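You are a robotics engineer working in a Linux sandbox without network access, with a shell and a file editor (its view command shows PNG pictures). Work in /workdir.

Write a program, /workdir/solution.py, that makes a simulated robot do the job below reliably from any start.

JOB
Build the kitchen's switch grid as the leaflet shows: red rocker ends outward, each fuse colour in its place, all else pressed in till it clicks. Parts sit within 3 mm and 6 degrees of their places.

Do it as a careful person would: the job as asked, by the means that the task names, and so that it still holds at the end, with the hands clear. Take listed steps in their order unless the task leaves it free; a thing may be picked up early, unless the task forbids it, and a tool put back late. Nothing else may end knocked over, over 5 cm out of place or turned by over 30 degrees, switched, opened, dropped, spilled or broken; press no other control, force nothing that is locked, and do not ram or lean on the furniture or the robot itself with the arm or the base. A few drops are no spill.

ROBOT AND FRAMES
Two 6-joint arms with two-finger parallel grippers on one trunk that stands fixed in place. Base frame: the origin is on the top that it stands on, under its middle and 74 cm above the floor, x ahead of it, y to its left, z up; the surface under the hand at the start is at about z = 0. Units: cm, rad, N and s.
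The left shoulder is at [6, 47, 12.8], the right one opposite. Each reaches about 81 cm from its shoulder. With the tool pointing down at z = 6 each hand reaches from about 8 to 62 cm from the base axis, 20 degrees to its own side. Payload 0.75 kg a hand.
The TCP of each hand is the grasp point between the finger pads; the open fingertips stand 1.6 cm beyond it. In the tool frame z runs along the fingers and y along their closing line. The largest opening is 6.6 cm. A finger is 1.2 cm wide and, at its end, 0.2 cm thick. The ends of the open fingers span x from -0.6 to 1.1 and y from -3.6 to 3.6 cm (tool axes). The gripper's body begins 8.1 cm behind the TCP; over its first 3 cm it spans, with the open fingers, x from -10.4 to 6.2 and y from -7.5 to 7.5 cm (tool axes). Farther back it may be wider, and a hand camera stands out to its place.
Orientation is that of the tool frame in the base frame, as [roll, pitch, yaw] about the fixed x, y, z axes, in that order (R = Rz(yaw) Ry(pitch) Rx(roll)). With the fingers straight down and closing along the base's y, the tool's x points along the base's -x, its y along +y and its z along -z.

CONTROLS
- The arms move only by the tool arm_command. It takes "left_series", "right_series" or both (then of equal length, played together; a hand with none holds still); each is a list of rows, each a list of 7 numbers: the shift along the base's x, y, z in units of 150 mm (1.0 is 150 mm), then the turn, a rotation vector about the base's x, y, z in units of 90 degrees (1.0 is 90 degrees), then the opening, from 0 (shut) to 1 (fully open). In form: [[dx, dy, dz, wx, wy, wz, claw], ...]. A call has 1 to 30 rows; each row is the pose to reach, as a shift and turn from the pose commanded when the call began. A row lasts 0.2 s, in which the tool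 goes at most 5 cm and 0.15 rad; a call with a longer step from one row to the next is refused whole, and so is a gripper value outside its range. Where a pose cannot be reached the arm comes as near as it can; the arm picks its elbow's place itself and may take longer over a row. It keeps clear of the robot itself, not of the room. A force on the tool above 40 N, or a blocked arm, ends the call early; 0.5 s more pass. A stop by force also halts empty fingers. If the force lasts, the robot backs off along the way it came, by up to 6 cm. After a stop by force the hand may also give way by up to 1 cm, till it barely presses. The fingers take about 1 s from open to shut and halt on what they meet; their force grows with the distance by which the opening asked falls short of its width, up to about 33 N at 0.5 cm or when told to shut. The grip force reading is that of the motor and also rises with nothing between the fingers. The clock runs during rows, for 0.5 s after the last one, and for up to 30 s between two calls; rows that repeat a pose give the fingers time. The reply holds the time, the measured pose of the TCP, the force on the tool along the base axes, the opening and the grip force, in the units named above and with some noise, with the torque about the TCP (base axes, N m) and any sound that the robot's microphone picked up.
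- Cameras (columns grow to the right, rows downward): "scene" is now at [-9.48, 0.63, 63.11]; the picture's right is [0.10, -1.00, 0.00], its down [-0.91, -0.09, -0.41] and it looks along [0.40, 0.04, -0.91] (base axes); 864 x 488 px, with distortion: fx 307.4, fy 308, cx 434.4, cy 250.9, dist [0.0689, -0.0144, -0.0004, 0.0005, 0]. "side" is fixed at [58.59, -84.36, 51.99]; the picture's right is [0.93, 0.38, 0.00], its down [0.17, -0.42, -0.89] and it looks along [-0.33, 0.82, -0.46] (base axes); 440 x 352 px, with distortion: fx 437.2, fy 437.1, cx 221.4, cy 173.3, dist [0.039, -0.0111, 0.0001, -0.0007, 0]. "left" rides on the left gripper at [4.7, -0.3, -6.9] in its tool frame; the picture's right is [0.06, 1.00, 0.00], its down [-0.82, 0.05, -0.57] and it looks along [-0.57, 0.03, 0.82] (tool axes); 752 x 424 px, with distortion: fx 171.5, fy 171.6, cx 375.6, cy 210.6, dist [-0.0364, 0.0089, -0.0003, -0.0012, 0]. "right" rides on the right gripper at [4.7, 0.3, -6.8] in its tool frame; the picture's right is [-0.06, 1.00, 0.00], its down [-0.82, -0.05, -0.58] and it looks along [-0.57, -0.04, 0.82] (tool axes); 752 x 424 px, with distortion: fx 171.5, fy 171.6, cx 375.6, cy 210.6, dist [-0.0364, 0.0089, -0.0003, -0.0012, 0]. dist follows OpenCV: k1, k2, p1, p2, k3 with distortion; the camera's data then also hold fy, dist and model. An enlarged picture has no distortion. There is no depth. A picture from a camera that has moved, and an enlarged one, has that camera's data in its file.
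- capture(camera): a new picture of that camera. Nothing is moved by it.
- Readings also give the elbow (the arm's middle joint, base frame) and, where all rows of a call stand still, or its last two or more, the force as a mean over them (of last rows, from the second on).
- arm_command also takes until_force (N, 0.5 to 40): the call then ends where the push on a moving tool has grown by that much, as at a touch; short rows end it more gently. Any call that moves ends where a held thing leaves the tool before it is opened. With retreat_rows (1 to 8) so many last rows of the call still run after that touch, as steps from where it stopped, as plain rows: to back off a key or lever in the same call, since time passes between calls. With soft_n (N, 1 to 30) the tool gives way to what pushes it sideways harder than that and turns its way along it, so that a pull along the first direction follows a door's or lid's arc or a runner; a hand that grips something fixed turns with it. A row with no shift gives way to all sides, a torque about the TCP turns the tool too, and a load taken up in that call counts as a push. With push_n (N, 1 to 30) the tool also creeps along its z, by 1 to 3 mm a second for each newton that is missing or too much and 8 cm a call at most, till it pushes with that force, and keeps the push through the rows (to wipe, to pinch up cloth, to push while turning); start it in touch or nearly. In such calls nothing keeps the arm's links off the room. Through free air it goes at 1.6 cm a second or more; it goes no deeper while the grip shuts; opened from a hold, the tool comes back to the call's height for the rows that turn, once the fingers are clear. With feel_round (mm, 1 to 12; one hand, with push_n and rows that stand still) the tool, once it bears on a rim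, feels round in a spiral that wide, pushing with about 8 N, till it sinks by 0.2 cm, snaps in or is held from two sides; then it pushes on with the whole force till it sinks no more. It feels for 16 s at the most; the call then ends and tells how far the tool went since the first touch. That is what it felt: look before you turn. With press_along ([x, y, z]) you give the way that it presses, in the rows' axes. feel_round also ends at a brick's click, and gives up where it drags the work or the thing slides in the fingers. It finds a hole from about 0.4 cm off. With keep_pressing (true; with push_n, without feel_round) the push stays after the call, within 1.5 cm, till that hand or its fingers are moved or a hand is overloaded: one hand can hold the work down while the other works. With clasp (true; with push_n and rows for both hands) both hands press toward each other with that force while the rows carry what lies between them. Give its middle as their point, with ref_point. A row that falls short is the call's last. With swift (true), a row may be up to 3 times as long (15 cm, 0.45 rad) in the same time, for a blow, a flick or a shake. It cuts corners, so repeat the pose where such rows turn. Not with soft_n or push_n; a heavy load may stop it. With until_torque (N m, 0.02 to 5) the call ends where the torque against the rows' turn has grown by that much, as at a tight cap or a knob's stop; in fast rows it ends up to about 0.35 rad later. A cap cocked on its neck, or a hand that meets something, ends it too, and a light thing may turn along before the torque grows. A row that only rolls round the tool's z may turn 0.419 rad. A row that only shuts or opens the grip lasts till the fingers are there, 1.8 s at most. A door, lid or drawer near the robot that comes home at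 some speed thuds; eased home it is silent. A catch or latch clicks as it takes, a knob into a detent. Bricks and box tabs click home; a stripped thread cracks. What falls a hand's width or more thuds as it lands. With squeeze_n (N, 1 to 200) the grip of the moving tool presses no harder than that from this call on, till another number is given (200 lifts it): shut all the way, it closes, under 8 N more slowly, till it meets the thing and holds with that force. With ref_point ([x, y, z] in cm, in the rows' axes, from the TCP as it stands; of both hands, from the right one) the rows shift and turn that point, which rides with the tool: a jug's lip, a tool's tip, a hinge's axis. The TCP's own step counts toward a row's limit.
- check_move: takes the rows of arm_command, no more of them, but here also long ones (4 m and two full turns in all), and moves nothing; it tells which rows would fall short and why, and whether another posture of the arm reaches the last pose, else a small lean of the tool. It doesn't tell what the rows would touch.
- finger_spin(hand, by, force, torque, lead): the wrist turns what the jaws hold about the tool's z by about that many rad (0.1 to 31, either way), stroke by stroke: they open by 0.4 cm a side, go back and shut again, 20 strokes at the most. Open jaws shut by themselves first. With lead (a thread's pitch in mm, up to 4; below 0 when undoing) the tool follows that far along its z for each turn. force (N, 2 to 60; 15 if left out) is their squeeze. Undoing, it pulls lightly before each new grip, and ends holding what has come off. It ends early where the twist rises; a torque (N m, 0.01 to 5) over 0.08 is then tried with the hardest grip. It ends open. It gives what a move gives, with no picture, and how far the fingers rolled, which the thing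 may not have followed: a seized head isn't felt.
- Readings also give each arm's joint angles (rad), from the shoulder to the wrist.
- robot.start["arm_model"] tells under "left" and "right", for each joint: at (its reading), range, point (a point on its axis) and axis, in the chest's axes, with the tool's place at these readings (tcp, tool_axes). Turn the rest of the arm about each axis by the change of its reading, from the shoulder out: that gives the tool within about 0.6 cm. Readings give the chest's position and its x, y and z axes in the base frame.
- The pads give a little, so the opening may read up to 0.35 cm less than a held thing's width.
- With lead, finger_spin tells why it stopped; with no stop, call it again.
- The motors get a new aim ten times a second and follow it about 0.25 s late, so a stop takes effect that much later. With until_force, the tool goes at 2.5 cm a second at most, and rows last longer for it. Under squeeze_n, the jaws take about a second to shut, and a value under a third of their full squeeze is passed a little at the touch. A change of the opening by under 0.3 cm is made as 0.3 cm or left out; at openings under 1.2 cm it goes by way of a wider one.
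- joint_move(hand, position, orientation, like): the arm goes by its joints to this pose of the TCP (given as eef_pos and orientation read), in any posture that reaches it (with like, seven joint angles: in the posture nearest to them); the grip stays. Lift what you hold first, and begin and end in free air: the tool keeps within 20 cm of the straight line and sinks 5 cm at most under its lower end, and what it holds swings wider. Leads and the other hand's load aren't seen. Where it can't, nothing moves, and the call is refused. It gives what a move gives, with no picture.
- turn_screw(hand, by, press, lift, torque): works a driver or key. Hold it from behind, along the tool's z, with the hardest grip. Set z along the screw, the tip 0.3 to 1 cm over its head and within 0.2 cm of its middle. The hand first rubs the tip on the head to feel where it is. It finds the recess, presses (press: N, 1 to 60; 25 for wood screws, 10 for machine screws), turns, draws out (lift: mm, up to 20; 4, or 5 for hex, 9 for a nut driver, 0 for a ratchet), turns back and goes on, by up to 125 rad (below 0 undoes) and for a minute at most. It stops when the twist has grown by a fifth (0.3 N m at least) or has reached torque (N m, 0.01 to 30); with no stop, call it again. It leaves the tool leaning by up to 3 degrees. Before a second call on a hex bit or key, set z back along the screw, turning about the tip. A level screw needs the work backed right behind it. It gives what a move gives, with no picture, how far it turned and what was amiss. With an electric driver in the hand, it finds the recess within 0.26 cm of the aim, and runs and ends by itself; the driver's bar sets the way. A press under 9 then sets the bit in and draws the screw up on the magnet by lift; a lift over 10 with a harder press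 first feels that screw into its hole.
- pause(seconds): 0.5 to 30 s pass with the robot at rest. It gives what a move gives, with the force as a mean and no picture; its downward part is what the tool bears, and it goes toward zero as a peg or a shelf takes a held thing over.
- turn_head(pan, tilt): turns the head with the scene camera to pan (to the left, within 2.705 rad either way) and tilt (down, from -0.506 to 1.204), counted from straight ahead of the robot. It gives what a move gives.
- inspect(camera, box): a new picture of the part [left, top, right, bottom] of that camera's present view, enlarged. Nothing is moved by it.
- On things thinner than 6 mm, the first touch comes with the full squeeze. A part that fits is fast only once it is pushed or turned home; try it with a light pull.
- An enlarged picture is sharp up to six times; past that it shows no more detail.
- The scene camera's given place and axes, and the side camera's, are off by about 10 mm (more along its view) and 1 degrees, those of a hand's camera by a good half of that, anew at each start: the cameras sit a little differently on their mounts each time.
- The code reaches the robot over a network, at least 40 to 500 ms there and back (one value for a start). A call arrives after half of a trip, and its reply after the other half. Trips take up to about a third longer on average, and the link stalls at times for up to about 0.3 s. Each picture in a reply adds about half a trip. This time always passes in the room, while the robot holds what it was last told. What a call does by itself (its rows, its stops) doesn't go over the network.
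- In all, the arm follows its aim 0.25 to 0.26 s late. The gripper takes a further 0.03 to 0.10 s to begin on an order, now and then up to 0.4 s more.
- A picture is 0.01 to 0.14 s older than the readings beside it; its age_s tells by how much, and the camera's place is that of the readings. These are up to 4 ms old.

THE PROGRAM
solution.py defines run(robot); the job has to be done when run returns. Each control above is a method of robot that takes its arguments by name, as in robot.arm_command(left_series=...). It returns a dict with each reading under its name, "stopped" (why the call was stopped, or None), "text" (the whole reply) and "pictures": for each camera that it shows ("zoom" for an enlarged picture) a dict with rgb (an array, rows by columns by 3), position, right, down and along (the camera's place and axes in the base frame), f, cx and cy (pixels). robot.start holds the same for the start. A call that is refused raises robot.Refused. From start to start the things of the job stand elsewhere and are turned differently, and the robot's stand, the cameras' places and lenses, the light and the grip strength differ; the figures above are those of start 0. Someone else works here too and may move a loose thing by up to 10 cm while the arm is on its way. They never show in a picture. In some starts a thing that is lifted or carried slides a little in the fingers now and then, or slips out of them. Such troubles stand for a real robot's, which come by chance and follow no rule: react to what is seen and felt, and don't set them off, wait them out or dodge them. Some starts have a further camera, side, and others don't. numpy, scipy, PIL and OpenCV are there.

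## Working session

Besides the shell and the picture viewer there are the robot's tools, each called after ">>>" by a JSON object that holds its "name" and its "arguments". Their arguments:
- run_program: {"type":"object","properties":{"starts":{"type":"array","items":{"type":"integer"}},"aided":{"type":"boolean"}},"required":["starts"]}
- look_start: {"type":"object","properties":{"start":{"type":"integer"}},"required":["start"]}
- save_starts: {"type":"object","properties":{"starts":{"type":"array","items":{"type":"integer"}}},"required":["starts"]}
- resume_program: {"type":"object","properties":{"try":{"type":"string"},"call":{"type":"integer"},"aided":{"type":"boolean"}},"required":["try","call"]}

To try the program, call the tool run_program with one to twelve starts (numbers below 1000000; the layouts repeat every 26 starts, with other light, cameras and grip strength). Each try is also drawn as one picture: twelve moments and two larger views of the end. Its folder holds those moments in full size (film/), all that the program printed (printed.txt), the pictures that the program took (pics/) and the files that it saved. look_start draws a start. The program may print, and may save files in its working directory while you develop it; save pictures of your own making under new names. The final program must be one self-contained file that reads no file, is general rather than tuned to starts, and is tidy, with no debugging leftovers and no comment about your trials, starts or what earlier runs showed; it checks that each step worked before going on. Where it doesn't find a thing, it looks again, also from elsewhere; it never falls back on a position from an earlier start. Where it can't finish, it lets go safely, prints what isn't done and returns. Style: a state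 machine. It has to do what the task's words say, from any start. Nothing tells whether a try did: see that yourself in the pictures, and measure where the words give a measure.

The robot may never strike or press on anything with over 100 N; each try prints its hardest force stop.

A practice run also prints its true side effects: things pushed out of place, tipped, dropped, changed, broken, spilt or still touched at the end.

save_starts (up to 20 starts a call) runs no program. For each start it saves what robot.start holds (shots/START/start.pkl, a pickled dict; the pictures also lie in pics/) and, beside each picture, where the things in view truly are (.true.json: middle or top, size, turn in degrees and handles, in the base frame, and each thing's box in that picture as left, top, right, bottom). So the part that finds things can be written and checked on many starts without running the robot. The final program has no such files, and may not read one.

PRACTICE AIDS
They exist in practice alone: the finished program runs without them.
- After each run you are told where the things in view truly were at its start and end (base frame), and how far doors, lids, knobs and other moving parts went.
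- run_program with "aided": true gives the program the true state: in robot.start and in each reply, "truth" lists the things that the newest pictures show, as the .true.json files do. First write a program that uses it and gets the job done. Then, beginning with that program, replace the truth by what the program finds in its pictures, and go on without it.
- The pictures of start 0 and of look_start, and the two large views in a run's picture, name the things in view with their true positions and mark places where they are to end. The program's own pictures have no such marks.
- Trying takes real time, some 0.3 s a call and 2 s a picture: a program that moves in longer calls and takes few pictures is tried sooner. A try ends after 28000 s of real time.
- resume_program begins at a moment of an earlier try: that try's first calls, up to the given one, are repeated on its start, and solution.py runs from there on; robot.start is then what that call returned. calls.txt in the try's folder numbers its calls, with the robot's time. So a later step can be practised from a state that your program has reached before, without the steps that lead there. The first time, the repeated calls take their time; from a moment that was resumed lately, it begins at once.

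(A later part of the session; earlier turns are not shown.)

```bash
cd /workdir && cat src/a_geometry.py src/b_things.py
```

```text
import functools
import itertools

import cv2
import numpy as np
from scipy.spatial.transform import Rotation

# ---------------------------------------------------------------- poses (4 x 4, cm)

EX, EY, EZ = np.eye(3)


def unit(v):
    return v / np.maximum(np.linalg.norm(v, axis=-1, keepdims=True), 1e-12)


def rot(vector):
    return cv2.Rodrigues(np.asarray(vector, float))[0]


def rotvec(R):
    return Rotation.from_matrix(R).as_rotvec()


def pose(position=(0, 0, 0), R=None):
    T = np.eye(4)
    T[:3, 3] = position
    if R is not None:
        T[:3, :3] = R
    return T


def turn(axis, angle):
    return pose(R=rot(axis * angle))


def inv(T):
    return pose(-T[:3, :3].T @ T[:3, 3], T[:3, :3].T)


def apply(T, points):
    return np.asarray(points) @ T[:3, :3].T + T[:3, 3]


def shifted(T, shift):
    return pose(T[:3, 3] + shift, T[:3, :3])


def nudged(T, step):
    """T shifted by step[:3] and turned about its own origin by step[3:]."""
    return pose(T[:3, 3] + step[:3], rot(step[3:]) @ T[:3, :3])


def offset(A, B):
    """The step that nudges B to A."""
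    return np.r_[A[:3, 3] - B[:3, 3], rotvec(A[:3, :3] @ B[:3, :3].T)]


def gap(A, B):
    """Distance and angle between two poses."""
    step = offset(A, B)
    return np.linalg.norm(step[:3]), np.linalg.norm(step[3:])


def heading(T):
    return np.arctan2(T[1, 0] - T[0, 1], T[0, 0] + T[1, 1])


def lean(T):
    return np.arccos(np.clip(T[2, 2], -1, 1))


def level(x, y, z, yaw=0.0):
    return pose((x, y, z), rot(EZ * yaw))


def raised(T, height):
    """One pose or many, shifted up."""
    return T + np.outer((0, 0, height, 0), (0, 0, 0, 1))


def backed(T, distance):
    """One pose or many, shifted back along the own z."""
    return T @ pose((0, 0, -distance))


# ---------------------------------------------------------------- shapes

class Solid:
    """A convex body between two counter-clockwise rings of corners."""

    def __init__(self, low, high, colour):
        n = len(low)
        self.colour = colour
        self.corners = np.vstack([low, high]).astype(float)
        self.faces = [[i, (i + 1) % n, n + (i + 1) % n, n + i] for i in range(n)]
        self.faces += [list(range(n))[::-1], list(range(n, 2 * n))]
        rings = [self.corners[face] for face in self.faces]
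        self.normals = unit(np.array([np.cross(r, np.roll(r, -1, 0)).sum(0) for r in rings]))
        self.offsets = (self.corners @ self.normals.T).max(0)
        self.edges = []
        for i in range(n):
            j = (i + 1) % n
            self.edges += [(i, j, i, n), (n + i, n + j, i, n + 1), (j, n + j, i, j)]

    def moved(self, T):
        low, high = np.split(apply(T, self.corners), 2)
        return Solid(low, high, self.colour)


def prism(outline, z0, z1, colour, top=None):
    low, high = np.array(outline, float), np.array(outline if top is None else top, float)
    return Solid(np.c_[low, np.full(len(low), z0)], np.c_[high, np.full(len(high), z1)], colour)


def rectangle(x0, x1, y0, y1):
    return [(x0, y0), (x1, y0), (x1, y1), (x0, y1)]


def centred(width, length, x=0.0, y=0.0):
    return rectangle(x - width / 2, x + width / 2, y - length / 2, y + length / 2)


def circle(diameter, x=0.0, y=0.0, n=24):
    angles = np.arange(n) * 2 * np.pi / n
    return np.c_[x + diameter / 2 * np.cos(angles), y + diameter / 2 * np.sin(angles)]


def pierced(width, y0, y1, holes, z0, z1, colour):
    """Bars that make up a slab with rows of equal windows: holes is [(xs, y, width, length)]."""
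    outlines, start = [], y0
    for xs, y, wide, long in holes:
        outlines.append(rectangle(-width / 2, width / 2, start, y - long / 2))
        sides = [-width / 2] + [x + s * wide / 2 for x in xs for s in (-1, 1)] + [width / 2]
        outlines += [rectangle(a, b, y - long / 2, y + long / 2) for a, b in zip(sides[::2], sides[1::2])]
        start = y + long / 2
    outlines.append(rectangle(-width / 2, width / 2, start, y1))
    return [prism(outline, z0, z1, colour) for outline in outlines]


class Shape:
    """A union of convex solids, with sample points along its edges."""

    def __init__(self, solids, spacing=0.25):
        self.solids, self.spacing = solids, spacing
        self.corners = np.vstack([s.corners for s in solids])
        self.normals = np.vstack([s.normals for s in solids]).astype(np.float32)
        self.offsets = np.concatenate([s.offsets for s in solids]).astype(np.float32)
        self.first_face = np.cumsum([0] + [len(s.faces) for s in solids])[:-1]
        self.colours = np.array([s.colour for s in solids])
        self.solid_of = np.repeat(np.arange(len(solids)), [len(s.faces) for s in solids])
        self.low, self.high = self.corners.min(0), self.corners.max(0)
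        self.middle = (self.low + self.high) / 2
        self.radius = np.linalg.norm(self.corners - self.middle, axis=1).max()

    def depths(self, points):
        """For each solid and point: about the distance between them, negative inside."""
        return np.maximum.reduceat(self.normals @ points.T.astype(np.float32) - self.offsets[:, None], self.first_face)

    def cast(self, eye, rays):
        """Where rays from the eye meet the shape: the length (inf for a miss) and the face."""
        room = (self.offsets - self.normals @ eye.astype(np.float32))[:, None]
        rate = self.normals @ rays.T.astype(np.float32) + np.float32(1e-12)
        cross = room / rate
        enter = np.where(rate < 0, cross, -np.inf)
        first = np.maximum.reduceat(enter, self.first_face)
        last = np.minimum.reduceat(np.where(rate < 0, np.inf, cross), self.first_face)
        first[(first > last) | (first < 0)] = np.inf
        return first.min(0), np.where(self.solid_of[:, None] == first.argmin(0), enter, -np.inf).argmax(0)

    def edges(self):
        """Points, directions and both face normals; seams within one colour are left out."""
        rows = []
        for solid in self.solids:
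            for a, b, f, g in solid.edges:
                line = solid.corners[b] - solid.corners[a]
                count = int(np.linalg.norm(line) / self.spacing + 0.7)
                points = solid.corners[a] + np.outer((np.arange(count) + 0.5) / max(count, 1), line)
                rest = np.r_[unit(line), solid.normals[f], solid.normals[g], solid.colour]
                rows.append(np.c_[points, np.tile(rest, (count, 1))])
        table = np.vstack(rows)
        points, along, n1, n2 = (table[:, k:k + 3] for k in (0, 3, 6, 9))
        same = self.colours[:, None] == table[:, 12]
        keep = ~(self.depths(points + 0.01 * unit(n1 + n2)) < 0).any(0)
        for a, b in ((n1, n2), (n2, n1)):
            beyond = 0.02 * unit(a - b * (a * b).sum(1, keepdims=True)) - 0.004 * b
            keep &= ~((self.depths(points + beyond) < 0) & same).any(0)
        return [column[keep] for column in (points, along, n1, n2)]


# ---------------------------------------------------------------- the things of the job (cm)

MAT, WOOD, WHITE, GREY, SILVER, SLATE, BLACK, RED, BROWN, GOLD, HOLE, METAL, FINGER, UNKNOWN = range(14)

COLUMNS = (-4.2, -1.4, 1.4, 4.2)     # x of the four ways in the housing's frame; the key corner is at +x, +y
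ROW = 3.1                            # y of the switch row; the fuse row lies opposite
HOLES = (-3.4, 3.4)
FLOOR, FRAME_TOP, RIM = 1.9, 6.3, 6.7
BEZEL_TOP = 1.18                     # over the underside of a module's flange
BOARD_TOP = 1.2


def housing_shape():
    inside = 14.1
    solids = [prism(centred(18, 18), 0, 1.6, WOOD), prism(centred(inside, inside), 1.6, FLOOR, WHITE)]
    solids += pierced(14.6, -7.3, 7.3, [([0], 0, inside, inside)], 1.6, RIM, WHITE)
    solids += [prism(centred(1.4, 1.4, x, y), FLOOR, 5.5, WHITE) for x in (-6.35, 6.35) for y in (-6.35, 6.35)]
    solids += [prism(circle(1.96, x), FLOOR - 0.01, FLOOR + 0.005, HOLE) for x in HOLES]
    solids.append(prism([(7.05, 5.95), (7.05, 7.05), (5.95, 7.05)], 5.5, 6.3, GOLD))
    return Shape(solids, 0.4)


def frame_shape():
    solids = pierced(13.9, -6.95, 6.95, [(COLUMNS, y, 2.3, 4.1) for y in (-ROW, ROW)], -0.8, 0, SLATE)
    solids[-1] = prism([(-6.95, 5.15), (6.95, 5.15), (6.95, 5.9), (5.9, 6.95), (-6.95, 6.95)], -0.8, 0, SLATE)
    stripe = prism([(6.6, 5.5), (6.75, 5.7), (5.7, 6.75), (5.5, 6.6)], 0, 0.01, GOLD)
    return Shape(solids + [stripe], 0.4)


def plate_shape():
    windows = [(COLUMNS, -ROW, 2.24, 2.7), (COLUMNS, ROW, 2.24, 3.52)]
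    return Shape(pierced(14.8, -7.4, 7.4, windows, -0.55, 0, SILVER), 0.4)


def module_solids():
    solids = [prism(centred(1.9, 3.7), -2.4, -2.17, GREY, centred(2.2, 4.0)), prism(centred(2.2, 4.0), -2.17, 0, GREY),
              prism(centred(2.5, 4.6), 0, 0.25, WHITE)]
    for side, y in itertools.product((-1, 1), (-1.01, 1.01)):
        place = pose((1.1 * side, y, -1.725), rot(EY * side * np.pi / 2))
        solids.append(prism(circle(0.52, n=8), 0, 0.01, GOLD).moved(place))
    return solids


def switch_shape():
    rocker = pose((0, 0, 1.407), rot(EX * 0.126))
    ends = [prism(rectangle(-0.75, 0.75, a, b), -0.4, 0, colour).moved(rocker)
            for a, b, colour in ((-1.135, 0.416, WHITE), (0.416, 1.135, RED))]
    return Shape(module_solids() + [prism(centred(2.1, 3.4), 0.25, BEZEL_TOP, WHITE)] + ends, 0.2)


def holder_shape():
    bezel = pierced(2.1, -1.275, 1.275, [([0], 0, 1.15, 1.7)], 0.25, BEZEL_TOP, WHITE)
    return Shape(module_solids() + bezel + [prism(centred(1.15, 1.7), 0.25, 0.5, HOLE)], 0.2)


def carrier_shape(colour):
    sideways = pose(R=np.array([EY, EZ, EX]).T)
    stem = [bar.moved(sideways) for bar in pierced(1.6, -2.45, 0, [([0], -1.2, 0.8, 2.15)], -0.525, 0.525, colour)]
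    return Shape(stem + [prism(centred(0.65, 1.2), -2.7, -2.45, colour, centred(1.05, 1.6)),
                         prism(centred(1.4, 2.0), 0, 0.9, colour), prism(circle(0.5, n=6), -2.2, -0.2, METAL)], 0.15)


def grommet_shape():
    return Shape([prism(circle(1.5), -0.6, -0.35, BLACK, circle(1.9)), prism(circle(1.9), -0.35, 0, BLACK),
                  prism(circle(2.6), 0, 0.8, BLACK), prism(circle(2.6), 0.8, 0.9, BLACK, circle(2.4))], 0.3)


def switch_board_shape():
    return Shape([prism(centred(23, 28), 0, BOARD_TOP, WOOD)], 0.5)


def fuse_board_shape():
    rack = pierced(20, -12.6, -9.8, [((-8.1, -2.7, 2.7, 8.1), -11.2, 1.16, 1.75)], BOARD_TOP, 2.4, WOOD)
    return Shape([prism(centred(23, 28), 0, BOARD_TOP, WOOD)] + rack, 0.5)


@functools.lru_cache(maxsize=64)
def fingers_shape(opening):
    """Two wedges in the tip frame: the tool's frame, moved to the middle between the finger ends."""
    solids = []
    for side in (-1, 1):
        root, tip = (rectangle(x0, x1, *sorted(side * (opening / 2 + y) for y in ys))
                     for x0, x1, *ys in ((-2.58, 1.57, 0.6, 2.81), (-0.5, 0.5, -0.01, 0.16)))
        solids.append(prism(root, -5.6, 0, FINGER, tip))
    return Shape(solids, 0.1)


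FUSES = {'red fuse': RED, 'brown fuse': BROWN, 'black fuse': BLACK}
SHAPES = {'housing': housing_shape(), 'frame': frame_shape(), 'plate': plate_shape(), 'grommet': grommet_shape(),
          'switch board': switch_board_shape(), 'fuse board': fuse_board_shape(), 'switch': switch_shape(),
          'holder': holder_shape(), **{kind: carrier_shape(colour) for kind, colour in FUSES.items()}}
ARM_BASE = Shape([prism(circle(21), 0, 3, FINGER), prism(circle(14), 3, 20, FINGER)])
MAST = Shape([prism(circle(9, 3), 0, 9, FINGER), prism(circle(7, 1), 9, 40, FINGER)])
HALF_TURN = turn(EZ, np.pi)


class Thing:
    """Something on the table: its kind and its pose."""

    def __init__(self, kind, T):
        self.kind, self.T = kind, T

    @property
    def shape(self):
        return SHAPES[self.kind]

    @property
    def middle(self):
        return apply(self.T, self.shape.middle)

    def __iter__(self):
        return iter((self.shape, self.T))


class Seat:
    """Where a part belongs in the housing's frame, and how far it travels there once it has entered."""

    def __init__(self, kind, position, depth, ways=1):
        self.kind, self.depth = kind, depth
        self.poses = np.array([level(*position, 2 * np.pi * k / ways) for k in range(ways)])
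        self.filled = False

    def nearest(self, housing, T):
        """Of the poses that the part may have in this seat, the one that is turned most like T."""
        candidates = housing @ self.poses
        return candidates[(candidates[:, :3, :3] * T[:3, :3]).sum((1, 2)).argmax()]


def leaflet():
    """The steps of the job, each a list of seats."""
    fuses = ('brown fuse', 'red fuse', 'brown fuse', 'black fuse')
    return [[Seat('grommet', (x, 0, FLOOR), 0.6, 24) for x in HOLES],
            [Seat('frame', (0, 0, FRAME_TOP), 1.2)],
            [Seat('switch', (x, ROW, FRAME_TOP), 2.4) for x in COLUMNS],
            [Seat('holder', (x, -ROW, FRAME_TOP), 2.4, 2) for x in COLUMNS],
            [Seat(kind, (x, -ROW, FRAME_TOP + BEZEL_TOP), 2.7, 2) for kind, x in zip(fuses, COLUMNS)],
            [Seat('plate', (0, 0, RIM + 0.55), 0.78)]]
```

```bash
cd /workdir && cat src/c_vision.py
```

```text
# ---------------------------------------------------------------- pictures

# For each colour, as logarithms: red and blue against green, their spreads, darkest, lightest and usual brightness
# against the mat.
PALETTE = np.array([
    (-0.16, -0.18, 0.045, 0.05, -1.2, 0.3, 0.0),    # MAT
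    (0.13, -0.25, 0.055, 0.075, -1.0, 0.45, 0.0),   # WOOD
    (0.0, -0.01, 0.035, 0.05, -0.15, 1.0, 0.45),    # WHITE
    (-0.02, 0.04, 0.045, 0.06, -0.85, 0.2, -0.1),   # GREY
    (0.0, 0.0, 0.035, 0.05, -0.5, 0.6, 0.25),       # SILVER
    (-0.01, 0.03, 0.05, 0.08, -2.0, -0.45, -0.7),   # SLATE
    (0.0, 0.0, 0.07, 0.09, -3.0, -0.7, -1.1),       # BLACK
    (1.15, -0.1, 0.3, 0.15, -2.0, -0.3, -0.8),      # RED
    (0.42, -0.35, 0.11, 0.14, -1.5, -0.1, -0.5),    # BROWN
    (0.25, -0.85, 0.13, 0.3, -0.9, 0.4, 0.0),       # GOLD
    (0.05, -0.08, 0.15, 0.2, -3.0, -0.2, -1.0),     # HOLE
    (0.03, -0.03, 0.12, 0.12, -1.0, 0.7, 0.0),      # METAL
    (0.0, -0.02, 0.07, 0.1, -3.0, -0.3, -0.9),      # FINGER
    (0.0, 0.0, 9.0, 9.0, -9.0, 9.0, 0.0),           # UNKNOWN
], np.float32)
NEUTRAL_OVER_MAT = np.array([0.165, 0.0, 0.19])


def colour_cast(rgb):
    """The factors that make white neutral, found from the green mat; None where too little of it shows."""
    logs = np.log(cv2.GaussianBlur(rgb, (0, 0), 1.5)[::2, ::2].reshape(-1, 3) + 4.0)
    tones = logs - logs[:, 1:2]
    mat = (tones[:, 0] + tones[:, 2] < -0.25) & (tones[:, 0] < 0.04) & (logs[:, 1] > 3.9) & (logs[:, 1] < 5.2)
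    return np.exp(-np.median(tones[mat], 0) - NEUTRAL_OVER_MAT) if mat.mean() > 0.02 else None


def likeness(tones, colour):
    """How well tones (brightness, red, blue in the last axis) go with a colour or an array of colours: 0 to 1."""
    red, blue, red_spread, blue_spread, darkest, lightest, _ = np.moveaxis(PALETTE[colour], -1, 0)
    light = tones[..., 0]
    outside = np.maximum(np.maximum(darkest - light, light - lightest), 0) / np.float32(0.15)
    miss = ((tones[..., 1] - red) / red_spread) ** 2 + ((tones[..., 2] - blue) / blue_spread) ** 2 + outside ** 2
    return 1 / (1 + (miss / 4) ** 2)


class View:
    """An undistorted picture, its colours set against the mat's, and the pose of its camera."""

    def __init__(self, picture, T, cast):
        self.T, self.f, self.centre = T, picture['f'], np.array([picture['cx'], picture['cy']])
        self.rgb = picture['rgb']
        self.size = np.array(self.rgb.shape[1::-1])
        smooth = cv2.GaussianBlur(self.rgb.astype(np.float32), (0, 0), 0.8)
        balanced = smooth * cast.astype(np.float32)
        burnt = np.clip((smooth.max(2, keepdims=True) - 235) / 15, 0, 1) * (smooth.min(2, keepdims=True) > 205)
        balanced += burnt * (balanced[..., 1:2] - balanced)
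        sample = self.tones(balanced[::6, ::6] / 130).reshape(-1, 3) * (0, 1, 1)
        ground = np.maximum(likeness(sample, MAT), likeness(sample, WOOD)) > 0.7
        green = balanced[::6, ::6, 1].ravel()
        brightness = np.percentile(green[ground], 65) if ground.mean() > 0.05 else 130.0
        self.image = balanced / np.float32(np.clip(brightness, 70, 200))

    @staticmethod
    def tones(colours):
        logs = np.log(colours + np.float32(0.05))
        green = logs[..., 1]
        return np.stack([green - np.float32(0.05), logs[..., 0] - green, logs[..., 2] - green], -1)

    def pixels(self, points):
        seen = apply(inv(self.T), points)
        return self.f * seen[..., :2] / np.maximum(seen[..., 2:], 0.5) + self.centre

    def rays(self, pixels):
        flat = (np.asarray(pixels) - self.centre) / self.f
        return unit(np.concatenate([flat, np.ones_like(flat[..., :1])], -1) @ self.T[:3, :3].T)

    def shows(self, pixels, margin=3):
        return ((pixels > margin) & (pixels < self.size - 1 - margin)).all(-1)

    def covered(self, placed):
        """A mask of the pixels that some shapes cover with anything but wood."""
        mask = np.zeros(self.image.shape[:2], np.float32)
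        for shape, T in placed:
            for solid in shape.solids:
                if solid.colour != WOOD:
                    cv2.fillConvexPoly(mask, cv2.convexHull(self.pixels(apply(T, solid.corners)).astype(np.int32)), 1)
        return cv2.dilate(mask, np.ones((3, 3)))

    def colours(self, pixels):
        """The colours at a two-dimensional array of pixels."""
        return cv2.remap(self.image, pixels.astype(np.float32), None, cv2.INTER_LINEAR, borderMode=cv2.BORDER_REPLICATE)


def trace(placed, eye, rays):
    """What rays meet among (shape, pose) pairs: length, colour, face normal and the pair's index (-1 for none)."""
    length, colour = np.full(len(rays), np.inf), np.full(len(rays), UNKNOWN)
    normal, index = np.tile(EZ, (len(rays), 1)), np.full(len(rays), -1)
    for k, (shape, T) in enumerate(placed):
        towards = apply(T, shape.middle) - eye
        near = np.flatnonzero(towards @ towards - np.maximum(rays @ towards, 0) ** 2 < shape.radius ** 2)
        if len(near):
            reach, face = shape.cast(apply(inv(T), eye), rays[near] @ T[:3, :3])
            first = reach < length[near]
            near, face = near[first], face[first]
            length[near], colour[near] = reach[first], shape.colours[shape.solid_of[face]]
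            normal[near], index[near] = shape.normals[face] @ T[:3, :3].T, k
    return length, colour, normal, index


class Outline:
    """The edges of some shapes that a view should show, with the colours to be expected on both sides."""

    def __init__(self, view, placed, others=(), most=900):
        eye = view.T[:3, 3]
        rows = []
        for shape, T in placed:
            points, along, n1, n2 = shape.edges
            sight = apply(inv(T), eye) - points
            front1, front2 = (sight * n1).sum(1) > 0, (sight * n2).sum(1) > 0
            keep = (front1 != front2) | (front1 & ((n1 * n2).sum(1) < 0.85))
            rows.append(np.c_[apply(T, points[keep]), along[keep] @ T[:3, :3].T])
        rows = np.vstack(rows)
        rows = rows[view.shows(view.pixels(rows[:, :3]), 5) & ((rows[:, :3] - eye) @ view.T[:3, 2] > 1)]
        if len(rows) > most:
            rows = rows[np.linspace(0, len(rows) - 1, most).astype(int)]
        points, along = rows[:, :3], rows[:, 3:]
        pixels, across = self.project(view, points, along)
        rays = view.rays(np.vstack([pixels - 1.8 * across, pixels, pixels + 1.8 * across]))
        length, colour, normal, _ = (np.array(np.split(a, 3)) for a in trace([*placed, *others], eye, rays))
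        distance = np.linalg.norm(points - eye, axis=1)
        light = PALETTE[colour, 6] + 0.35 * (normal[..., 2] - 1)
        light += np.where((colour == UNKNOWN) & (colour[::-1] == GREY), np.nan, 0)
        bent = (normal[0] * normal[2]).sum(1) < 0.85
        distinct = (colour[0] != colour[2]) | bent | (np.abs(np.minimum(length[0], 1e4) - np.minimum(length[2], 1e4)) > 0.5)
        keep = (length[1] > distance - 0.12) & (length.min(0) > distance - 1.0) & distinct & (colour[::2] != FINGER).any(0)
        self.points, self.along, self.sides = points[keep], along[keep], colour[::2, keep]
        self.step = np.nan_to_num(light[2] - light[0])[keep]

    @staticmethod
    def project(view, points, along):
        pixels = view.pixels(points)
        tangent = unit(view.pixels(points + 0.01 * along) - pixels)
        return pixels, tangent[:, ::-1] * (-1, 1)

    def search(self, view, motion, reach):
        """For each edge point after the motion: the best pixel within reach across the edge, and its worth."""
        pixels, across = self.project(view, apply(motion, self.points), self.along @ motion[:3, :3].T)
        steps = np.arange(-reach - 2, reach + 3)
        line = pixels[:, None] + steps[:, None] * across[:, None]
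        aside = across[:, None, ::-1] * (-1.2, 1.2)
        colours = (view.colours(line) + view.colours(line + aside) + view.colours(line - aside)) / 3
        tones = view.tones(colours)
        before, after = tones[:, :-4], tones[:, 4:]
        left, right = self.sides[0][:, None], self.sides[1][:, None]
        fitting = (0.12 + 0.88 * likeness(before, left)) * (0.12 + 0.88 * likeness(after, right))
        fitting *= 1 - 0.6 * np.where(left == UNKNOWN, likeness(before, right), (right == UNKNOWN) * likeness(after, left))
        fitting *= np.where((after[..., 0] - before[..., 0]) * self.step[:, None] * (np.abs(self.step[:, None]) > 0.2) < 0, 0.25, 1)
        slope = np.linalg.norm(colours[:, 2:] - colours[:, :-2], axis=2)
        peak = (slope[:, 1:-1] >= slope[:, :-2]) & (slope[:, 1:-1] > slope[:, 2:])
        contrast = slope[:, 1:-1] / (colours[:, 2:-2, 1] + 0.3)
        worth = peak * fitting * contrast ** 2 / (contrast ** 2 + 0.06 ** 2)
        best = (worth * np.exp(-(steps[2:-2] / (1.3 * reach)) ** 2)).argmax(1)
        rows = np.arange(len(best))
        a, b, c = (slope[rows, best + k] for k in range(3))
        shift = steps[2:-2][best] + np.clip(0.5 * (a - c) / np.minimum(a - 2 * b + c, -1e-6), -1, 1)
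        return pixels + shift[:, None] * across, across, worth[rows, best]


class Fit:
    """Shapes moved as one body till their edges lie on those of a view.

    T is the body's pose, information its weight as a nudge, and support the share of edges that were found.
    spread is what is known beforehand: six standard deviations or a 6 x 6 information matrix."""

    def __init__(self, view, placed, T, others=(), reaches=(10, 6, 3, 2), spread=(2, 2, 2, 0.3, 0.3, 0.3), most=900):
        prior = np.diag(1 / np.square(spread)) if np.ndim(spread) == 1 else spread
        self.T, self.information, self.support, self.count = T, np.zeros((6, 6)), 0.0, 0
        eye, (right, down, ahead) = view.T[:3, 3], view.T[:3, :3].T
        for stage, reach in enumerate(reaches):
            if stage % 2 == 0:
                drawn = self.T
                outline = Outline(view, [(shape, drawn @ inv(T) @ own) for shape, own in placed], others, most)
                if len(outline.points) < 8:
                    self.support = 0.0
                    return
            found, across, worth = outline.search(view, self.T @ inv(drawn), reach)
            sideways = across @ np.array([right, down])
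            planes = sideways - ((found - view.centre) / view.f * across).sum(1)[:, None] * ahead
            for tolerance in np.maximum(reach / np.array([1.2, 2.0, 3.0]), 0.7):
                points = apply(self.T @ inv(drawn), outline.points)
                gradient = planes * (view.f / np.maximum((points - eye) @ ahead, 0.5))[:, None]
                miss = -(gradient * (points - eye)).sum(1)
                J = np.c_[gradient, np.cross(points - self.T[:3, 3], gradient)]
                weight = worth / (1 + (miss / tolerance) ** 2) ** 2 / max(1.0, tolerance) ** 2 / 4
                self.information = J.T @ (J * weight[:, None])
                pull = J.T @ (weight * miss) + prior @ offset(T, self.T)
                self.T = nudged(self.T, np.linalg.solve(self.information + prior, pull))
        self.count = len(worth)
        self.support = float((worth * np.exp(-0.5 * miss ** 2)).mean())
```

```bash
cd /workdir && cat src/d_search.py src/e_chain.py
```

```text
# ---------------------------------------------------------------- finding things in pictures

def square_grid(count, step):
    """Points (x, y) of a grid about the origin, as an array of rows and columns."""
    line = (np.arange(count) - (count - 1) / 2) * step
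    return np.stack(np.meshgrid(line, line), -1)


def sight_axes(rays):
    """For each ray a rotation whose z runs along it."""
    side = unit(np.cross(rays, np.where(np.abs(rays[..., :1]) < 0.9, EX, EY)))
    return np.stack([side, np.cross(rays, side), rays], -1)


class Cover:
    """How a thing's colours agree with the pixels that it would cover, apart from what the others hide."""

    def __init__(self, view, thing, others=(), count=40):
        eye = view.T[:3, 3]
        step = 2 * thing.shape.radius / count
        points = thing.middle + square_grid(count, step).reshape(-1, 2) @ sight_axes(unit(thing.middle - eye))[:, :2].T
        pixels = view.pixels(points)
        _, colour, _, index = trace([thing, *others], eye, unit(points - eye))
        own = (index == 0) & view.shows(pixels)
        self.colour, self.area = colour[own], own.sum() * step ** 2
        tones = view.tones(view.colours(pixels[None])[0, own])
        self.match = likeness(tones, self.colour)
        ground = np.maximum(likeness(tones, MAT), likeness(tones, WOOD))
        self.gain = float((1.4 * self.match - 0.4 - 0.8 * ground).sum() * step ** 2)
        around = (index != 0) & np.isin(colour, (WOOD, UNKNOWN)) & view.shows(pixels)
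        tones = view.tones(view.colours(pixels[None])[0, around])
        self.spill = float(likeness(tones, thing.shape.colours[0]).sum() / (around.sum() + 50))

    def share(self, colour):
        return float(self.match[self.colour == colour].sum() / ((self.colour == colour).sum() + 1))


def find_level_thing(view, placed, height, yaws, middle, span):
    """Level poses within span of the middle where some shapes go best with the view's colours, the best first."""
    eye, step = view.T[:3, 3], 0.5
    top = height + placed[0][0].high[2]
    count = int(2 * placed[0][0].radius / step) + 12
    around = square_grid(count + int(2 * span / step), step)
    pixels = view.pixels(np.dstack([around + middle, np.full(around.shape[:2], top)]))
    tones, shown = view.tones(view.colours(pixels)), view.shows(pixels)
    evidence = {colour: 2 * likeness(tones, colour) - 1 for colour in (SLATE, SILVER)}
    evidence[WOOD] = likeness(tones, WOOD) - likeness(tones, MAT)
    evidence[WHITE] = 2 * np.maximum(likeness(tones, WHITE), likeness(tones, GREY)) - 1
    rays = unit(np.c_[square_grid(count, step).reshape(-1, 2) + middle, np.full(count ** 2, top)] - eye)
    found = []
    for yaw in yaws:
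        colours = trace([(shape, level(*middle, height, yaw) @ T) for shape, T in placed], eye, rays)[1].reshape(count, count)
        scores, area = 0, 0
        for colour in evidence.keys() & set(colours.ravel()):
            inside = (colours == colour).astype(np.float32)
            near = cv2.dilate(inside, np.ones((7, 7)))
            scores = scores + cv2.matchTemplate((evidence[colour] * shown).astype(np.float32), 2 * inside - near, cv2.TM_CCORR)
            area += near.sum()
        _, score, _, corner = cv2.minMaxLoc(scores)
        found.append((score / area, level(*(middle + np.array(corner) * step - span), height, yaw)))
    return [T for _, T in sorted(found, key=lambda entry: -entry[0])]


class Templates:
    """Small pictures of a part from all sides, for a first guess at its pose."""

    SIDE = 22

    def __init__(self, shape, colours):
        self.shape, self.step = shape, (2 * shape.radius + 0.3) / self.SIDE
        count = 3 * self.SIDE
        grid = square_grid(count, self.step / 3).reshape(-1, 2)
        heights = 1 - (np.arange(180) + 0.5) / 90
        angles = np.arange(180) * np.pi * (3 - 5 ** 0.5)
        sights = np.c_[np.sqrt(1 - heights ** 2)[:, None] * np.c_[np.cos(angles), np.sin(angles)], heights]
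        pictures, turns = [], []
        for axes in sight_axes(sights[sights[:, 0] > 0]):
            eye = shape.middle - 35 * axes[:, 2]
            colour = trace([(shape, np.eye(4))], eye, unit(35 * axes[:, 2] + grid @ axes[:, :2].T))[1].reshape(count, count)
            layers = np.dstack([colour == c for c in colours] + [colour != UNKNOWN]).astype(np.float32)
            for angle in np.arange(0, 360, 15):
                spin = cv2.getRotationMatrix2D(((count - 1) / 2, (count - 1) / 2), float(-angle), 1)
                pictures.append(cv2.resize(cv2.warpAffine(layers, spin, (count, count)), (self.SIDE, self.SIDE),
                                           interpolation=cv2.INTER_AREA).ravel())
                turns.append(rot(EZ * np.radians(angle)) @ axes.T)
        self.pictures, self.turns = np.array(pictures), np.array(turns)

    def guesses(self, view, layers, points, most, each):
        """For the best few of the points: the likeliest poses of a part whose middle lies there."""
        axes = sight_axes(unit(points - view.T[:3, 3]))
        grid = square_grid(self.SIDE, self.step).reshape(-1, 2)
        pixels = view.pixels(points[:, None] + grid @ axes[:, :, :2].transpose(0, 2, 1)).astype(np.float32)
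        patches = cv2.remap(layers, pixels, None, cv2.INTER_LINEAR).reshape(len(points), -1)
        scores = patches @ self.pictures.T * self.step ** 2
        groups = []
        while len(groups) < most and scores.max() > 0.08 * self.shape.radius ** 2:
            apart = np.linalg.norm(points - points[scores.max(1).argmax()], axis=1)
            near = np.flatnonzero(apart < 0.3 * self.shape.radius)
            best, where, poses = scores[near].max(0), near[scores[near].argmax(0)], []
            for _ in range(each):
                k = best.argmax()
                R = axes[where[k]] @ self.turns[k]
                poses.append(pose(points[where[k]] - R @ self.shape.middle, R))
                for alike in (self.turns[k], self.turns[k] * (-1, -1, 1)):
                    best[(self.turns * alike).sum((1, 2)) > 1 + 2 * np.cos(0.5)] = -np.inf
            groups.append(poses)
            scores[apart < 0.65 * self.shape.radius] = -np.inf
        return groups


FAMILIES = {'module': ('holder', (WHITE, GREY)), 'grommet': ('grommet', (BLACK,)),
            **{kind: (kind, (colour, METAL)) for kind, colour in FUSES.items()}}


def family_of(kind):
    return 'module' if kind in ('switch', 'holder') else kind


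@functools.lru_cache(maxsize=None)
def templates(family):
    kind, colours = FAMILIES['red fuse' if family in FUSES else family]
    return templates('red fuse') if family in FUSES and family != 'red fuse' else Templates(SHAPES[kind], colours)


class Sighting(Thing):
    """A small part fitted to a view, with a score for how much of the picture it explains."""

    def __init__(self, view, kind, T, others, reach=0.5, spread=(1, 1, 1, 0.3, 0.3, 0.3)):
        shape = SHAPES[kind]
        scale = view.f / np.linalg.norm(apply(T, shape.middle) - view.T[:3, 3])
        first = int(np.clip(reach * scale, 3, 22))
        self.fit = Fit(view, [(shape, T)], T, others, (first, (first + 2) // 2, (first + 8) // 4, 2), spread, 260)
        super().__init__(kind, self.fit.T)
        self.cover = Cover(view, self, others)
        self.score = self.cover.gain + 0.8 * self.cover.area * self.fit.support
        self.quality = self.score / max(self.cover.area, 0.6 * shape.radius ** 2)
        self.plausible = self.quality > 0.55 and self.fit.support > 0.2 and self.cover.spill < 0.25
        self.eye = view.T[:3, 3]


def module_variants(view, sighting, others):
    """A module as a holder and as a switch either way round; only its top tells them apart."""
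    variants = [Sighting(view, kind, T, others, 0.25) for kind, T in
                (('holder', sighting.T), ('switch', sighting.T), ('switch', sighting.T @ HALF_TURN))]
    for variant in variants:
        variant.score += 2 * variant.cover.share(RED) + variant.cover.share(HOLE)
    return variants


def find_parts(view, families, points, others, most=6, each=4):
    """Sightings of small parts whose middles lie at about some of the points (a grid, or several at other heights)."""
    eye = view.T[:3, 3]
    scale = view.f / np.median(np.linalg.norm(points - eye, axis=1))
    pixels = view.pixels(points)
    points, pixels = points[view.shows(pixels)], pixels[view.shows(pixels)].astype(int)
    if not len(points):
        return []
    tones = view.tones(view.image)
    ground = np.maximum(likeness(tones, MAT), likeness(tones, WOOD))
    free = 1 - view.covered(others)
    sightings = []
    for family in families:
        kind, colours = FAMILIES[family]
        layers = np.dstack([1.4 * likeness(tones, colour) for colour in colours] + [-0.4 - 0.8 * ground]) * free[..., None]
        width = int(scale * (2.2 if family == 'module' else 1.3))
        filled = layers[..., :-1].max(2) if family == 'module' else layers[..., 0]
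        likely = cv2.blur(filled * (1 - ground), (width, width))[pixels[:, 1], pixels[:, 0]]
        chosen = np.argsort(-likely)[:min(700, (likely > (0.6 if family == 'module' else 0.4)).sum())]
        if not len(chosen):
            continue
        layers = cv2.GaussianBlur(layers, (0, 0), 0.35 * scale * templates(family).step)
        for poses in templates(family).guesses(view, layers, points[chosen], most, each):
            best = max((Sighting(view, kind, T, others) for T in poses), key=lambda s: s.score)
            if family == 'module':
                best = max(module_variants(view, best, others), key=lambda s: s.score)
            sightings.append(best)
    return sightings


# ---------------------------------------------------------------- kinematics

def spin(axis, angles):
    """Rotations about the x, y or z axis (0, 1, 2) for an array of angles."""
    R = np.zeros(np.shape(angles) + (3, 3))
    a, b = (axis + 1) % 3, (axis + 2) % 3
    R[..., axis, axis] = 1
    R[..., a, a] = R[..., b, b] = np.cos(angles)
    R[..., b, a] = np.sin(angles)
    R[..., a, b] = -R[..., b, a]
    return R


def poses(positions, R):
    T = np.zeros(np.broadcast_shapes(np.shape(positions)[:-1], R.shape[:-2]) + (4, 4))
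    T[..., :3, :3], T[..., :3, 3], T[..., 3, 3] = R, positions, 1
    return T


class Chain:
    """One arm's six joints: waist, shoulder, elbow, forearm roll, wrist and tool roll."""

    AXES = (2, 1, 1, 0, 1, 0)
    TOOL = np.array([-EZ, EY, EX]).T

    def __init__(self, model, chest):
        real = [k for k, axis in enumerate(model['axis']) if np.any(axis)]
        at, limits, points, axes = (np.array(model[key])[real] for key in ('at', 'range', 'point', 'axis'))
        self.shoulder = points[1] + chest
        self.upper, self.fore, self.hand = np.linalg.norm(np.diff([*points[[1, 2, 4]], model['tcp']], axis=0), axis=1)
        q = self.angles(pose(model['tcp'] + chest, np.array(model['tool_axes']).T))
        signs = np.sign((self.joints(q)[0] * axes).sum(1))
        self.limits = np.sort(q[:, None] + signs[:, None] * (limits - at[:, None]), axis=1)

    def joints(self, q):
        """Each joint's axis and a point on it, and the tool's pose."""
        R, point, axes, points = np.eye(3), self.shoulder, [], []
        for angle, axis, length in zip(q, self.AXES, (0, self.upper, self.fore, 0, self.hand, 0)):
            R = R @ spin(axis, angle)
            axes.append(R[:, axis])
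            points.append(point)
            point = point + length * R[:, 0]
        return np.array(axes), np.array(points), pose(point, R @ self.TOOL)

    def tool(self, q):
        return self.joints(q)[2]

    def jacobian(self, q, point):
        """How each joint nudges a frame that rides with the tool at this point."""
        axes, points, _ = self.joints(q)
        return np.vstack([np.cross(axes, point - points).T, axes.T])

    def levers(self, q):
        """How far each joint lifts the hand's weight, in units of 30 cm per rad."""
        return self.jacobian(q, apply(self.tool(q), (-2, 0, -12)))[2] / 30

    def angles(self, T):
        """The joint angles for tool poses; the elbow is straight where they are out of reach."""
        x, y, z = np.moveaxis(T[..., :3, 3] - self.hand * T[..., :3, 2] - self.shoulder, -1, 0)
        waist, far = np.arctan2(y, x), np.sqrt(x * x + y * y + z * z)
        elbow = np.arccos(np.clip((far ** 2 - self.upper ** 2 - self.fore ** 2) / (2 * self.upper * self.fore), -1, 1))
        shoulder = -np.arctan2(z, np.hypot(x, y)) - np.arctan2(self.fore * np.sin(elbow), self.upper + self.fore * np.cos(elbow))
        M = spin(1, -shoulder - elbow) @ spin(2, -waist) @ T[..., :3, :3] @ self.TOOL.T
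        return np.stack([waist, shoulder, elbow, np.arctan2(M[..., 1, 0], -M[..., 2, 0]),
                         np.arccos(np.clip(M[..., 0, 0], -1, 1)), np.arctan2(M[..., 0, 1], M[..., 0, 2])], -1)
```

```bash
cd /workdir && cat src/f_arm.py
```

```text
# ---------------------------------------------------------------- one arm with its camera

class Trouble(Exception):
    """A step did not work out."""


def camera_pose(picture):
    axes = np.array([picture['right'], picture['down'], picture['along']]).T
    return pose(picture['position'], Rotation.from_matrix(axes).as_matrix())


def enlarge(robot, camera, whole, direction, f):
    """An enlarged picture of about this focal length, centred on a direction in the camera's axes."""
    size = np.array(whole['rgb'].shape[1::-1])
    half = size / 2 * min(whole['f'] / f, 1)
    middle = np.clip(whole['f'] * direction[:2] / max(direction[2], 0.1) + (whole['cx'], whole['cy']), half, size - half)
    return robot.inspect(camera=camera, box=[int(v) for v in (*(middle - half), *(middle + half))])['pictures']['zoom']


class Calibration:
    """A Kalman filter from joint readings to the true pose of the finger tips.

    It holds the joints' offsets, their yield under the hand's weight, their play, and nudges of base and tip."""

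    TIP = pose((0.35, 0, 1.6))
    SPREAD = np.array([[0.02, 0.015, 0.015, 0.04, 0.04, 0.04], [1e-4, 0.006, 0.006, 0.012, 0.012, 1e-4],
                       [0.002, 0.002, 0.002, 0.004, 0.004, 0.004], [1.5, 1.5, 0.2, 0.003, 0.003, 0.003],
                       [0.25, 0.1, 0.15, 0.012, 0.012, 0.012]])
    NOISE = np.array([0.02, 0.02, 0.02, 0.0015, 0.0015, 0.0015])

    def __init__(self, chain):
        self.chain = chain
        self.values = np.zeros((5, 6))
        self.covariance = np.diag(self.SPREAD.ravel() ** 2)

    def offsets(self, q):
        return self.values[0] + self.values[1] * self.chain.levers(q) + self.values[2]

    def tip(self, q):
        return nudged(np.eye(4), self.values[3]) @ self.chain.tool(q + self.offsets(q)) @ nudged(self.TIP, self.values[4])

    def rough_angles(self, tips):
        tools = inv(nudged(np.eye(4), self.values[3])) @ tips @ inv(nudged(self.TIP, self.values[4]))
        return self.chain.angles(tools) - self.values[0]

    def angles(self, tip):
        q = self.rough_angles(tip)
        return q + self.values[0] - self.offsets(q)

    def travelled(self, angle):
        """What was learnt about the play fades as the joints turn."""
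        kept = np.ones((5, 6))
        kept[2] = np.exp(-0.05 - angle / 0.6)
        self.values *= kept
        kept = kept.ravel()
        self.covariance = self.covariance * np.outer(kept, kept) + np.diag((1 - kept ** 2) * self.SPREAD.ravel() ** 2)

    def slopes(self, q, point):
        tip = self.tip(q)
        J = self.chain.jacobian(q + self.offsets(q), point - self.values[3, :3])
        base, hand = (np.block([[R, np.cross(R.T, point - origin).T], [np.zeros((3, 3)), R]])
                      for R, origin in ((np.eye(3), self.values[3, :3]), (tip[:3, :3], tip[:3, 3])))
        return np.hstack([J, J * self.chain.levers(q), J, base, hand])

    def doubt(self, q, point):
        H = self.slopes(q, point)
        return H @ self.covariance @ H.T

    def learn(self, q, mount, seen, information):
        """Takes in where a picture shows the camera to be."""
        information = information - information @ np.linalg.solve(information + np.diag(self.NOISE ** -2), information)
        start = self.values.copy()
        for _ in range(2):
            H = self.slopes(q, seen[:3, 3])
            gain = self.covariance @ H.T @ np.linalg.solve(information @ H @ self.covariance @ H.T + np.eye(6), information)
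            miss = offset(seen, self.tip(q) @ mount) + H @ (self.values - start).ravel()
            self.values = start + (gain @ miss).reshape(5, 6)
        self.covariance = self.covariance - gain @ H @ self.covariance
        self.covariance = (self.covariance + self.covariance.T) / 2


class Arm:
    """Moves the finger tips to poses in the world, allowing for the sag, friction and softness of the joints."""

    SAG = np.array([0, -0.007, -0.002, 0, -0.002, 0])
    SAG_BY_LEVER = np.array([0, 0.007, 0.0045, 0.016, 0.026, 0])
    FRICTION = np.array([0.005, 0.0088, 0.0078, 0.0026, 0.002, 0.0045])
    STIFFNESS = np.array([6500, 18500, 19000, 5000, 4500, 900])    # N cm per rad
    FULL_OPENING = 6.68
    FAST, CALM, SLOW = (8.0, 0.28), (3.0, 0.09), (0.8, 0.04)       # cm and rad a row

    def __init__(self, robot, hand):
        self.robot, self.hand, self.side = robot, hand, 1 if hand == 'left' else -1
        self.chain = Chain(robot.start['arm_model'][hand], np.array(robot.start['chest position']))
        self.calibration = Calibration(self.chain)
        self.read(robot.start)
        self.whole = robot.start['pictures'][hand]
        self.lens = inv(self.chain.tool(self.q)) @ camera_pose(self.whole)
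        self.mount = inv(Calibration.TIP) @ self.lens
        self.cast = colour_cast(self.whole['rgb'])
        self.claw, self.held, self.clicked = 1.0, None, False
        self.forget_aim()

    @property
    def tip(self):
        return self.calibration.tip(self.q)

    def read(self, reply):
        R = Rotation.from_euler('xyz', reply[self.hand + '_orientation']).as_matrix()
        self.q = self.chain.angles(pose(reply[self.hand + '_eef_pos'], R))
        self.width, self.force = reply[self.hand + '_grip_width'], np.array(reply[self.hand + '_ft_force'])

    def sag(self, q):
        return self.SAG + self.SAG_BY_LEVER * self.chain.levers(q)

    def yielding(self, q, force):
        return self.chain.jacobian(q, apply(self.chain.tool(q), Calibration.TIP[:3, 3]))[:3].T @ force / self.STIFFNESS

    def forget_aim(self):
        """The commanded pose is not reported, so it is estimated: here anew, and after each free move better."""
        self.aim = self.q + self.sag(self.q) + self.yielding(self.q, -self.force)
        self.aim_variance = np.full(6, 0.02 ** 2)

    def observe_aim(self, before):
        step = self.q - before
        lag = self.aim - self.q - self.sag(self.q)
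        moved = np.abs(step) > 0.004
        miss = lag - np.where(moved, self.FRICTION * np.sign(step), np.clip(lag, -1.2 * self.FRICTION, 1.2 * self.FRICTION))
        self.aim_variance += (0.002 * min(np.abs(step).max(), 1.5)) ** 2 + 1e-7
        gain = np.where(moved | (miss != 0), self.aim_variance / (self.aim_variance + 0.003 ** 2), 0)
        self.aim = self.aim - gain * miss
        self.aim_variance *= 1 - gain

    def can_reach(self, tips, margin=0.0):
        """Which tip poses keep the joints off their limits, the elbow bent and the wrist out of line."""
        q = self.calibration.rough_angles(tips)
        inside = (q > self.chain.limits[:, 0] + 0.08 + margin) & (q < self.chain.limits[:, 1] - 0.08 - margin)
        return inside.all(-1) & (q[..., 2] > 0.25 + 2 * margin) & (q[..., 4] > 0.25 + margin)

    def stretch(self, a, b, pace):
        """Tool poses, one a row, from one set of joint angles to another; the tool keeps to a straight line."""
        start, end = self.chain.tool(a), self.chain.tool(b)
        for count in itertools.count(max(1, int(np.linalg.norm(end[:3, 3] - start[:3, 3]) / pace[0]))):
            shares = np.arange(count + 1) / count
            shares = shares * shares * (3 - 2 * shares) if pace == self.FAST else shares
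            way = [pose(start[:3, 3] + s * (end[:3, 3] - start[:3, 3]), self.chain.tool(a + s * (b - a))[:3, :3]) for s in shares]
            if (np.array([gap(u, v) for u, v in zip(way, way[1:])]) < 1.45 * np.array(pace)).all():
                return way[1:]

    def move(self, *steps, pace=CALM, force=None, touching=False, hold=0):
        """Goes through steps, each a pose of the tips or an opening in cm; force is the push meant at the poses."""
        rows, aim, q, before = [], self.aim, self.q, self.q
        for step in steps:
            if np.ndim(step):
                goal = self.calibration.angles(step)
                target = goal + self.sag(goal) + self.FRICTION * np.tanh((goal - q) / 0.003)
                target += 0 if force is None else self.yielding(goal, force)
                rows += [(T, self.claw) for T in self.stretch(aim, target, pace)]
                aim, q = target, goal
            else:
                self.claw = min(step / self.FULL_OPENING, 1.0)
                rows.append((self.chain.tool(aim), self.claw))
        rows += rows[-1:] * (hold + (pace == self.FAST))
        try:
            self.play(rows, pace == self.FAST)
        finally:
            self.calibration.travelled(np.abs(self.q - before).max())
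        if force is None and not touching:
            self.observe_aim(before)

    def settle(self, goal, tolerance, pace=CALM, tries=2):
        """Goes to a pose, and again where friction has left the tips off it."""
        self.move(goal, pace=pace)
        for _ in range(tries):
            print('      settle', (offset(self.tip, goal) * (10, 10, 10, 1e3, 1e3, 1e3)).round(1))  # dev
            distance, angle = gap(self.tip, goal)
            if distance + 3 * angle < tolerance:
                break
            self.aim_variance += 0.004 ** 2
            self.move(goal)

    def play(self, rows, swift):
        while rows:
            start = self.chain.tool(self.aim)
            steps = [offset(T, start) for T, _ in rows[:30]]
            count = next((k for k, step in enumerate(steps) if np.linalg.norm(step[3:]) > 3.05), len(steps))
            count = next((k for k in range(1, count) if np.linalg.norm(steps[k][3:] - steps[k - 1][3:]) > 1), count)
            series = [[*(step[:3] / 15).tolist(), *(step[3:] / (np.pi / 2)).tolist(), float(claw)]
                      for step, (_, claw) in zip(steps[:count], rows)]
            reply = self.robot.arm_command(**{self.hand + '_series': series}, swift=swift)
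            self.read(reply)
            self.clicked |= any(sound in str(reply.get('heard')) for sound in ('snap', 'click'))
            if any(word in reply['text'] for word in ('heard', 'short', 'stopped')): print('   TEXT', ' | '.join(l for l in reply['text'].split('\n') if not l.startswith(('left', 'right', 'chest', 'head', 'time')))[:300])  # dev
            self.aim, rows = self.chain.angles(rows[count - 1][0]), rows[count:]
            if reply['stopped']:
                self.forget_aim()
                raise Trouble(f'the {self.hand} arm was stopped: {reply["stopped"]}')

    def look(self, point=(0, 0, 3), zoom=2.0):
        """A view from the hand's camera, centred on a point in the tip frame."""
        picture = enlarge(self.robot, self.hand, self.whole, apply(inv(self.mount), point), zoom * self.whole['f'])
        self.q = self.chain.angles(camera_pose(picture) @ inv(self.lens))
        if self.cast is None:
            self.cast = colour_cast(picture['rgb'])
        view = View(picture, self.tip @ self.mount, np.ones(3) if self.cast is None else self.cast)
        view.q = self.q
        return view

    def in_view(self):
        """The fingers and what they hold, as (shape, pose) pairs."""
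        held = [] if self.held is None else [(self.held.shape, self.tip @ self.held.T)]
        return [(fingers_shape(round(self.width, 2)), self.tip), *held]

    def find_fingers(self, views):
        """Measures how the camera sits on the hand, from the outline of the open fingers near their ends."""
        shape, spread = Shape(fingers_shape(round(self.width, 2)).solids, 0.06), (3, 3, 3, 0.01, 0.01, 0.012)
        shape.edges = [column[shape.edges[0][:, 2] > -3.6] for column in shape.edges]
        shifts = itertools.product(np.linspace(-1.6, 1.6, 4), np.linspace(-1.8, 1.8, 5), np.linspace(-2, 2, 5))
        starts, found = [pose(shift) for shift in shifts], []
        for view in views:
            view.T = self.mount
        for view in views:
            T = max((Fit(view, [(shape, T)], T, (), (20, 12, 6, 3), spread, 200) for T in starts), key=lambda fit: fit.support).T
            found.append([Fit(other, [(shape, T)], T, (), (3, 2, 2), spread) for other in views])
            if np.mean([fit.support for fit in found[-1]]) > 0.55:
                break
        fits = max(found, key=lambda fits: sum(fit.support for fit in fits))
        step = np.median([offset(fit.T, np.eye(4)) for fit in fits], axis=0)
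        print('fingers', self.hand, step.round(3), [round(float(np.mean([f.support for f in fs])), 2) for fs in found], np.ptp([f.T[:3, 3] for f in fits], axis=0).round(2))  # dev
        if np.mean([fit.support for fit in fits]) < 0.35:
            raise Trouble(f'the {self.hand} camera does not show its fingers')
        self.mount = inv(nudged(np.eye(4), step)) @ self.mount
```

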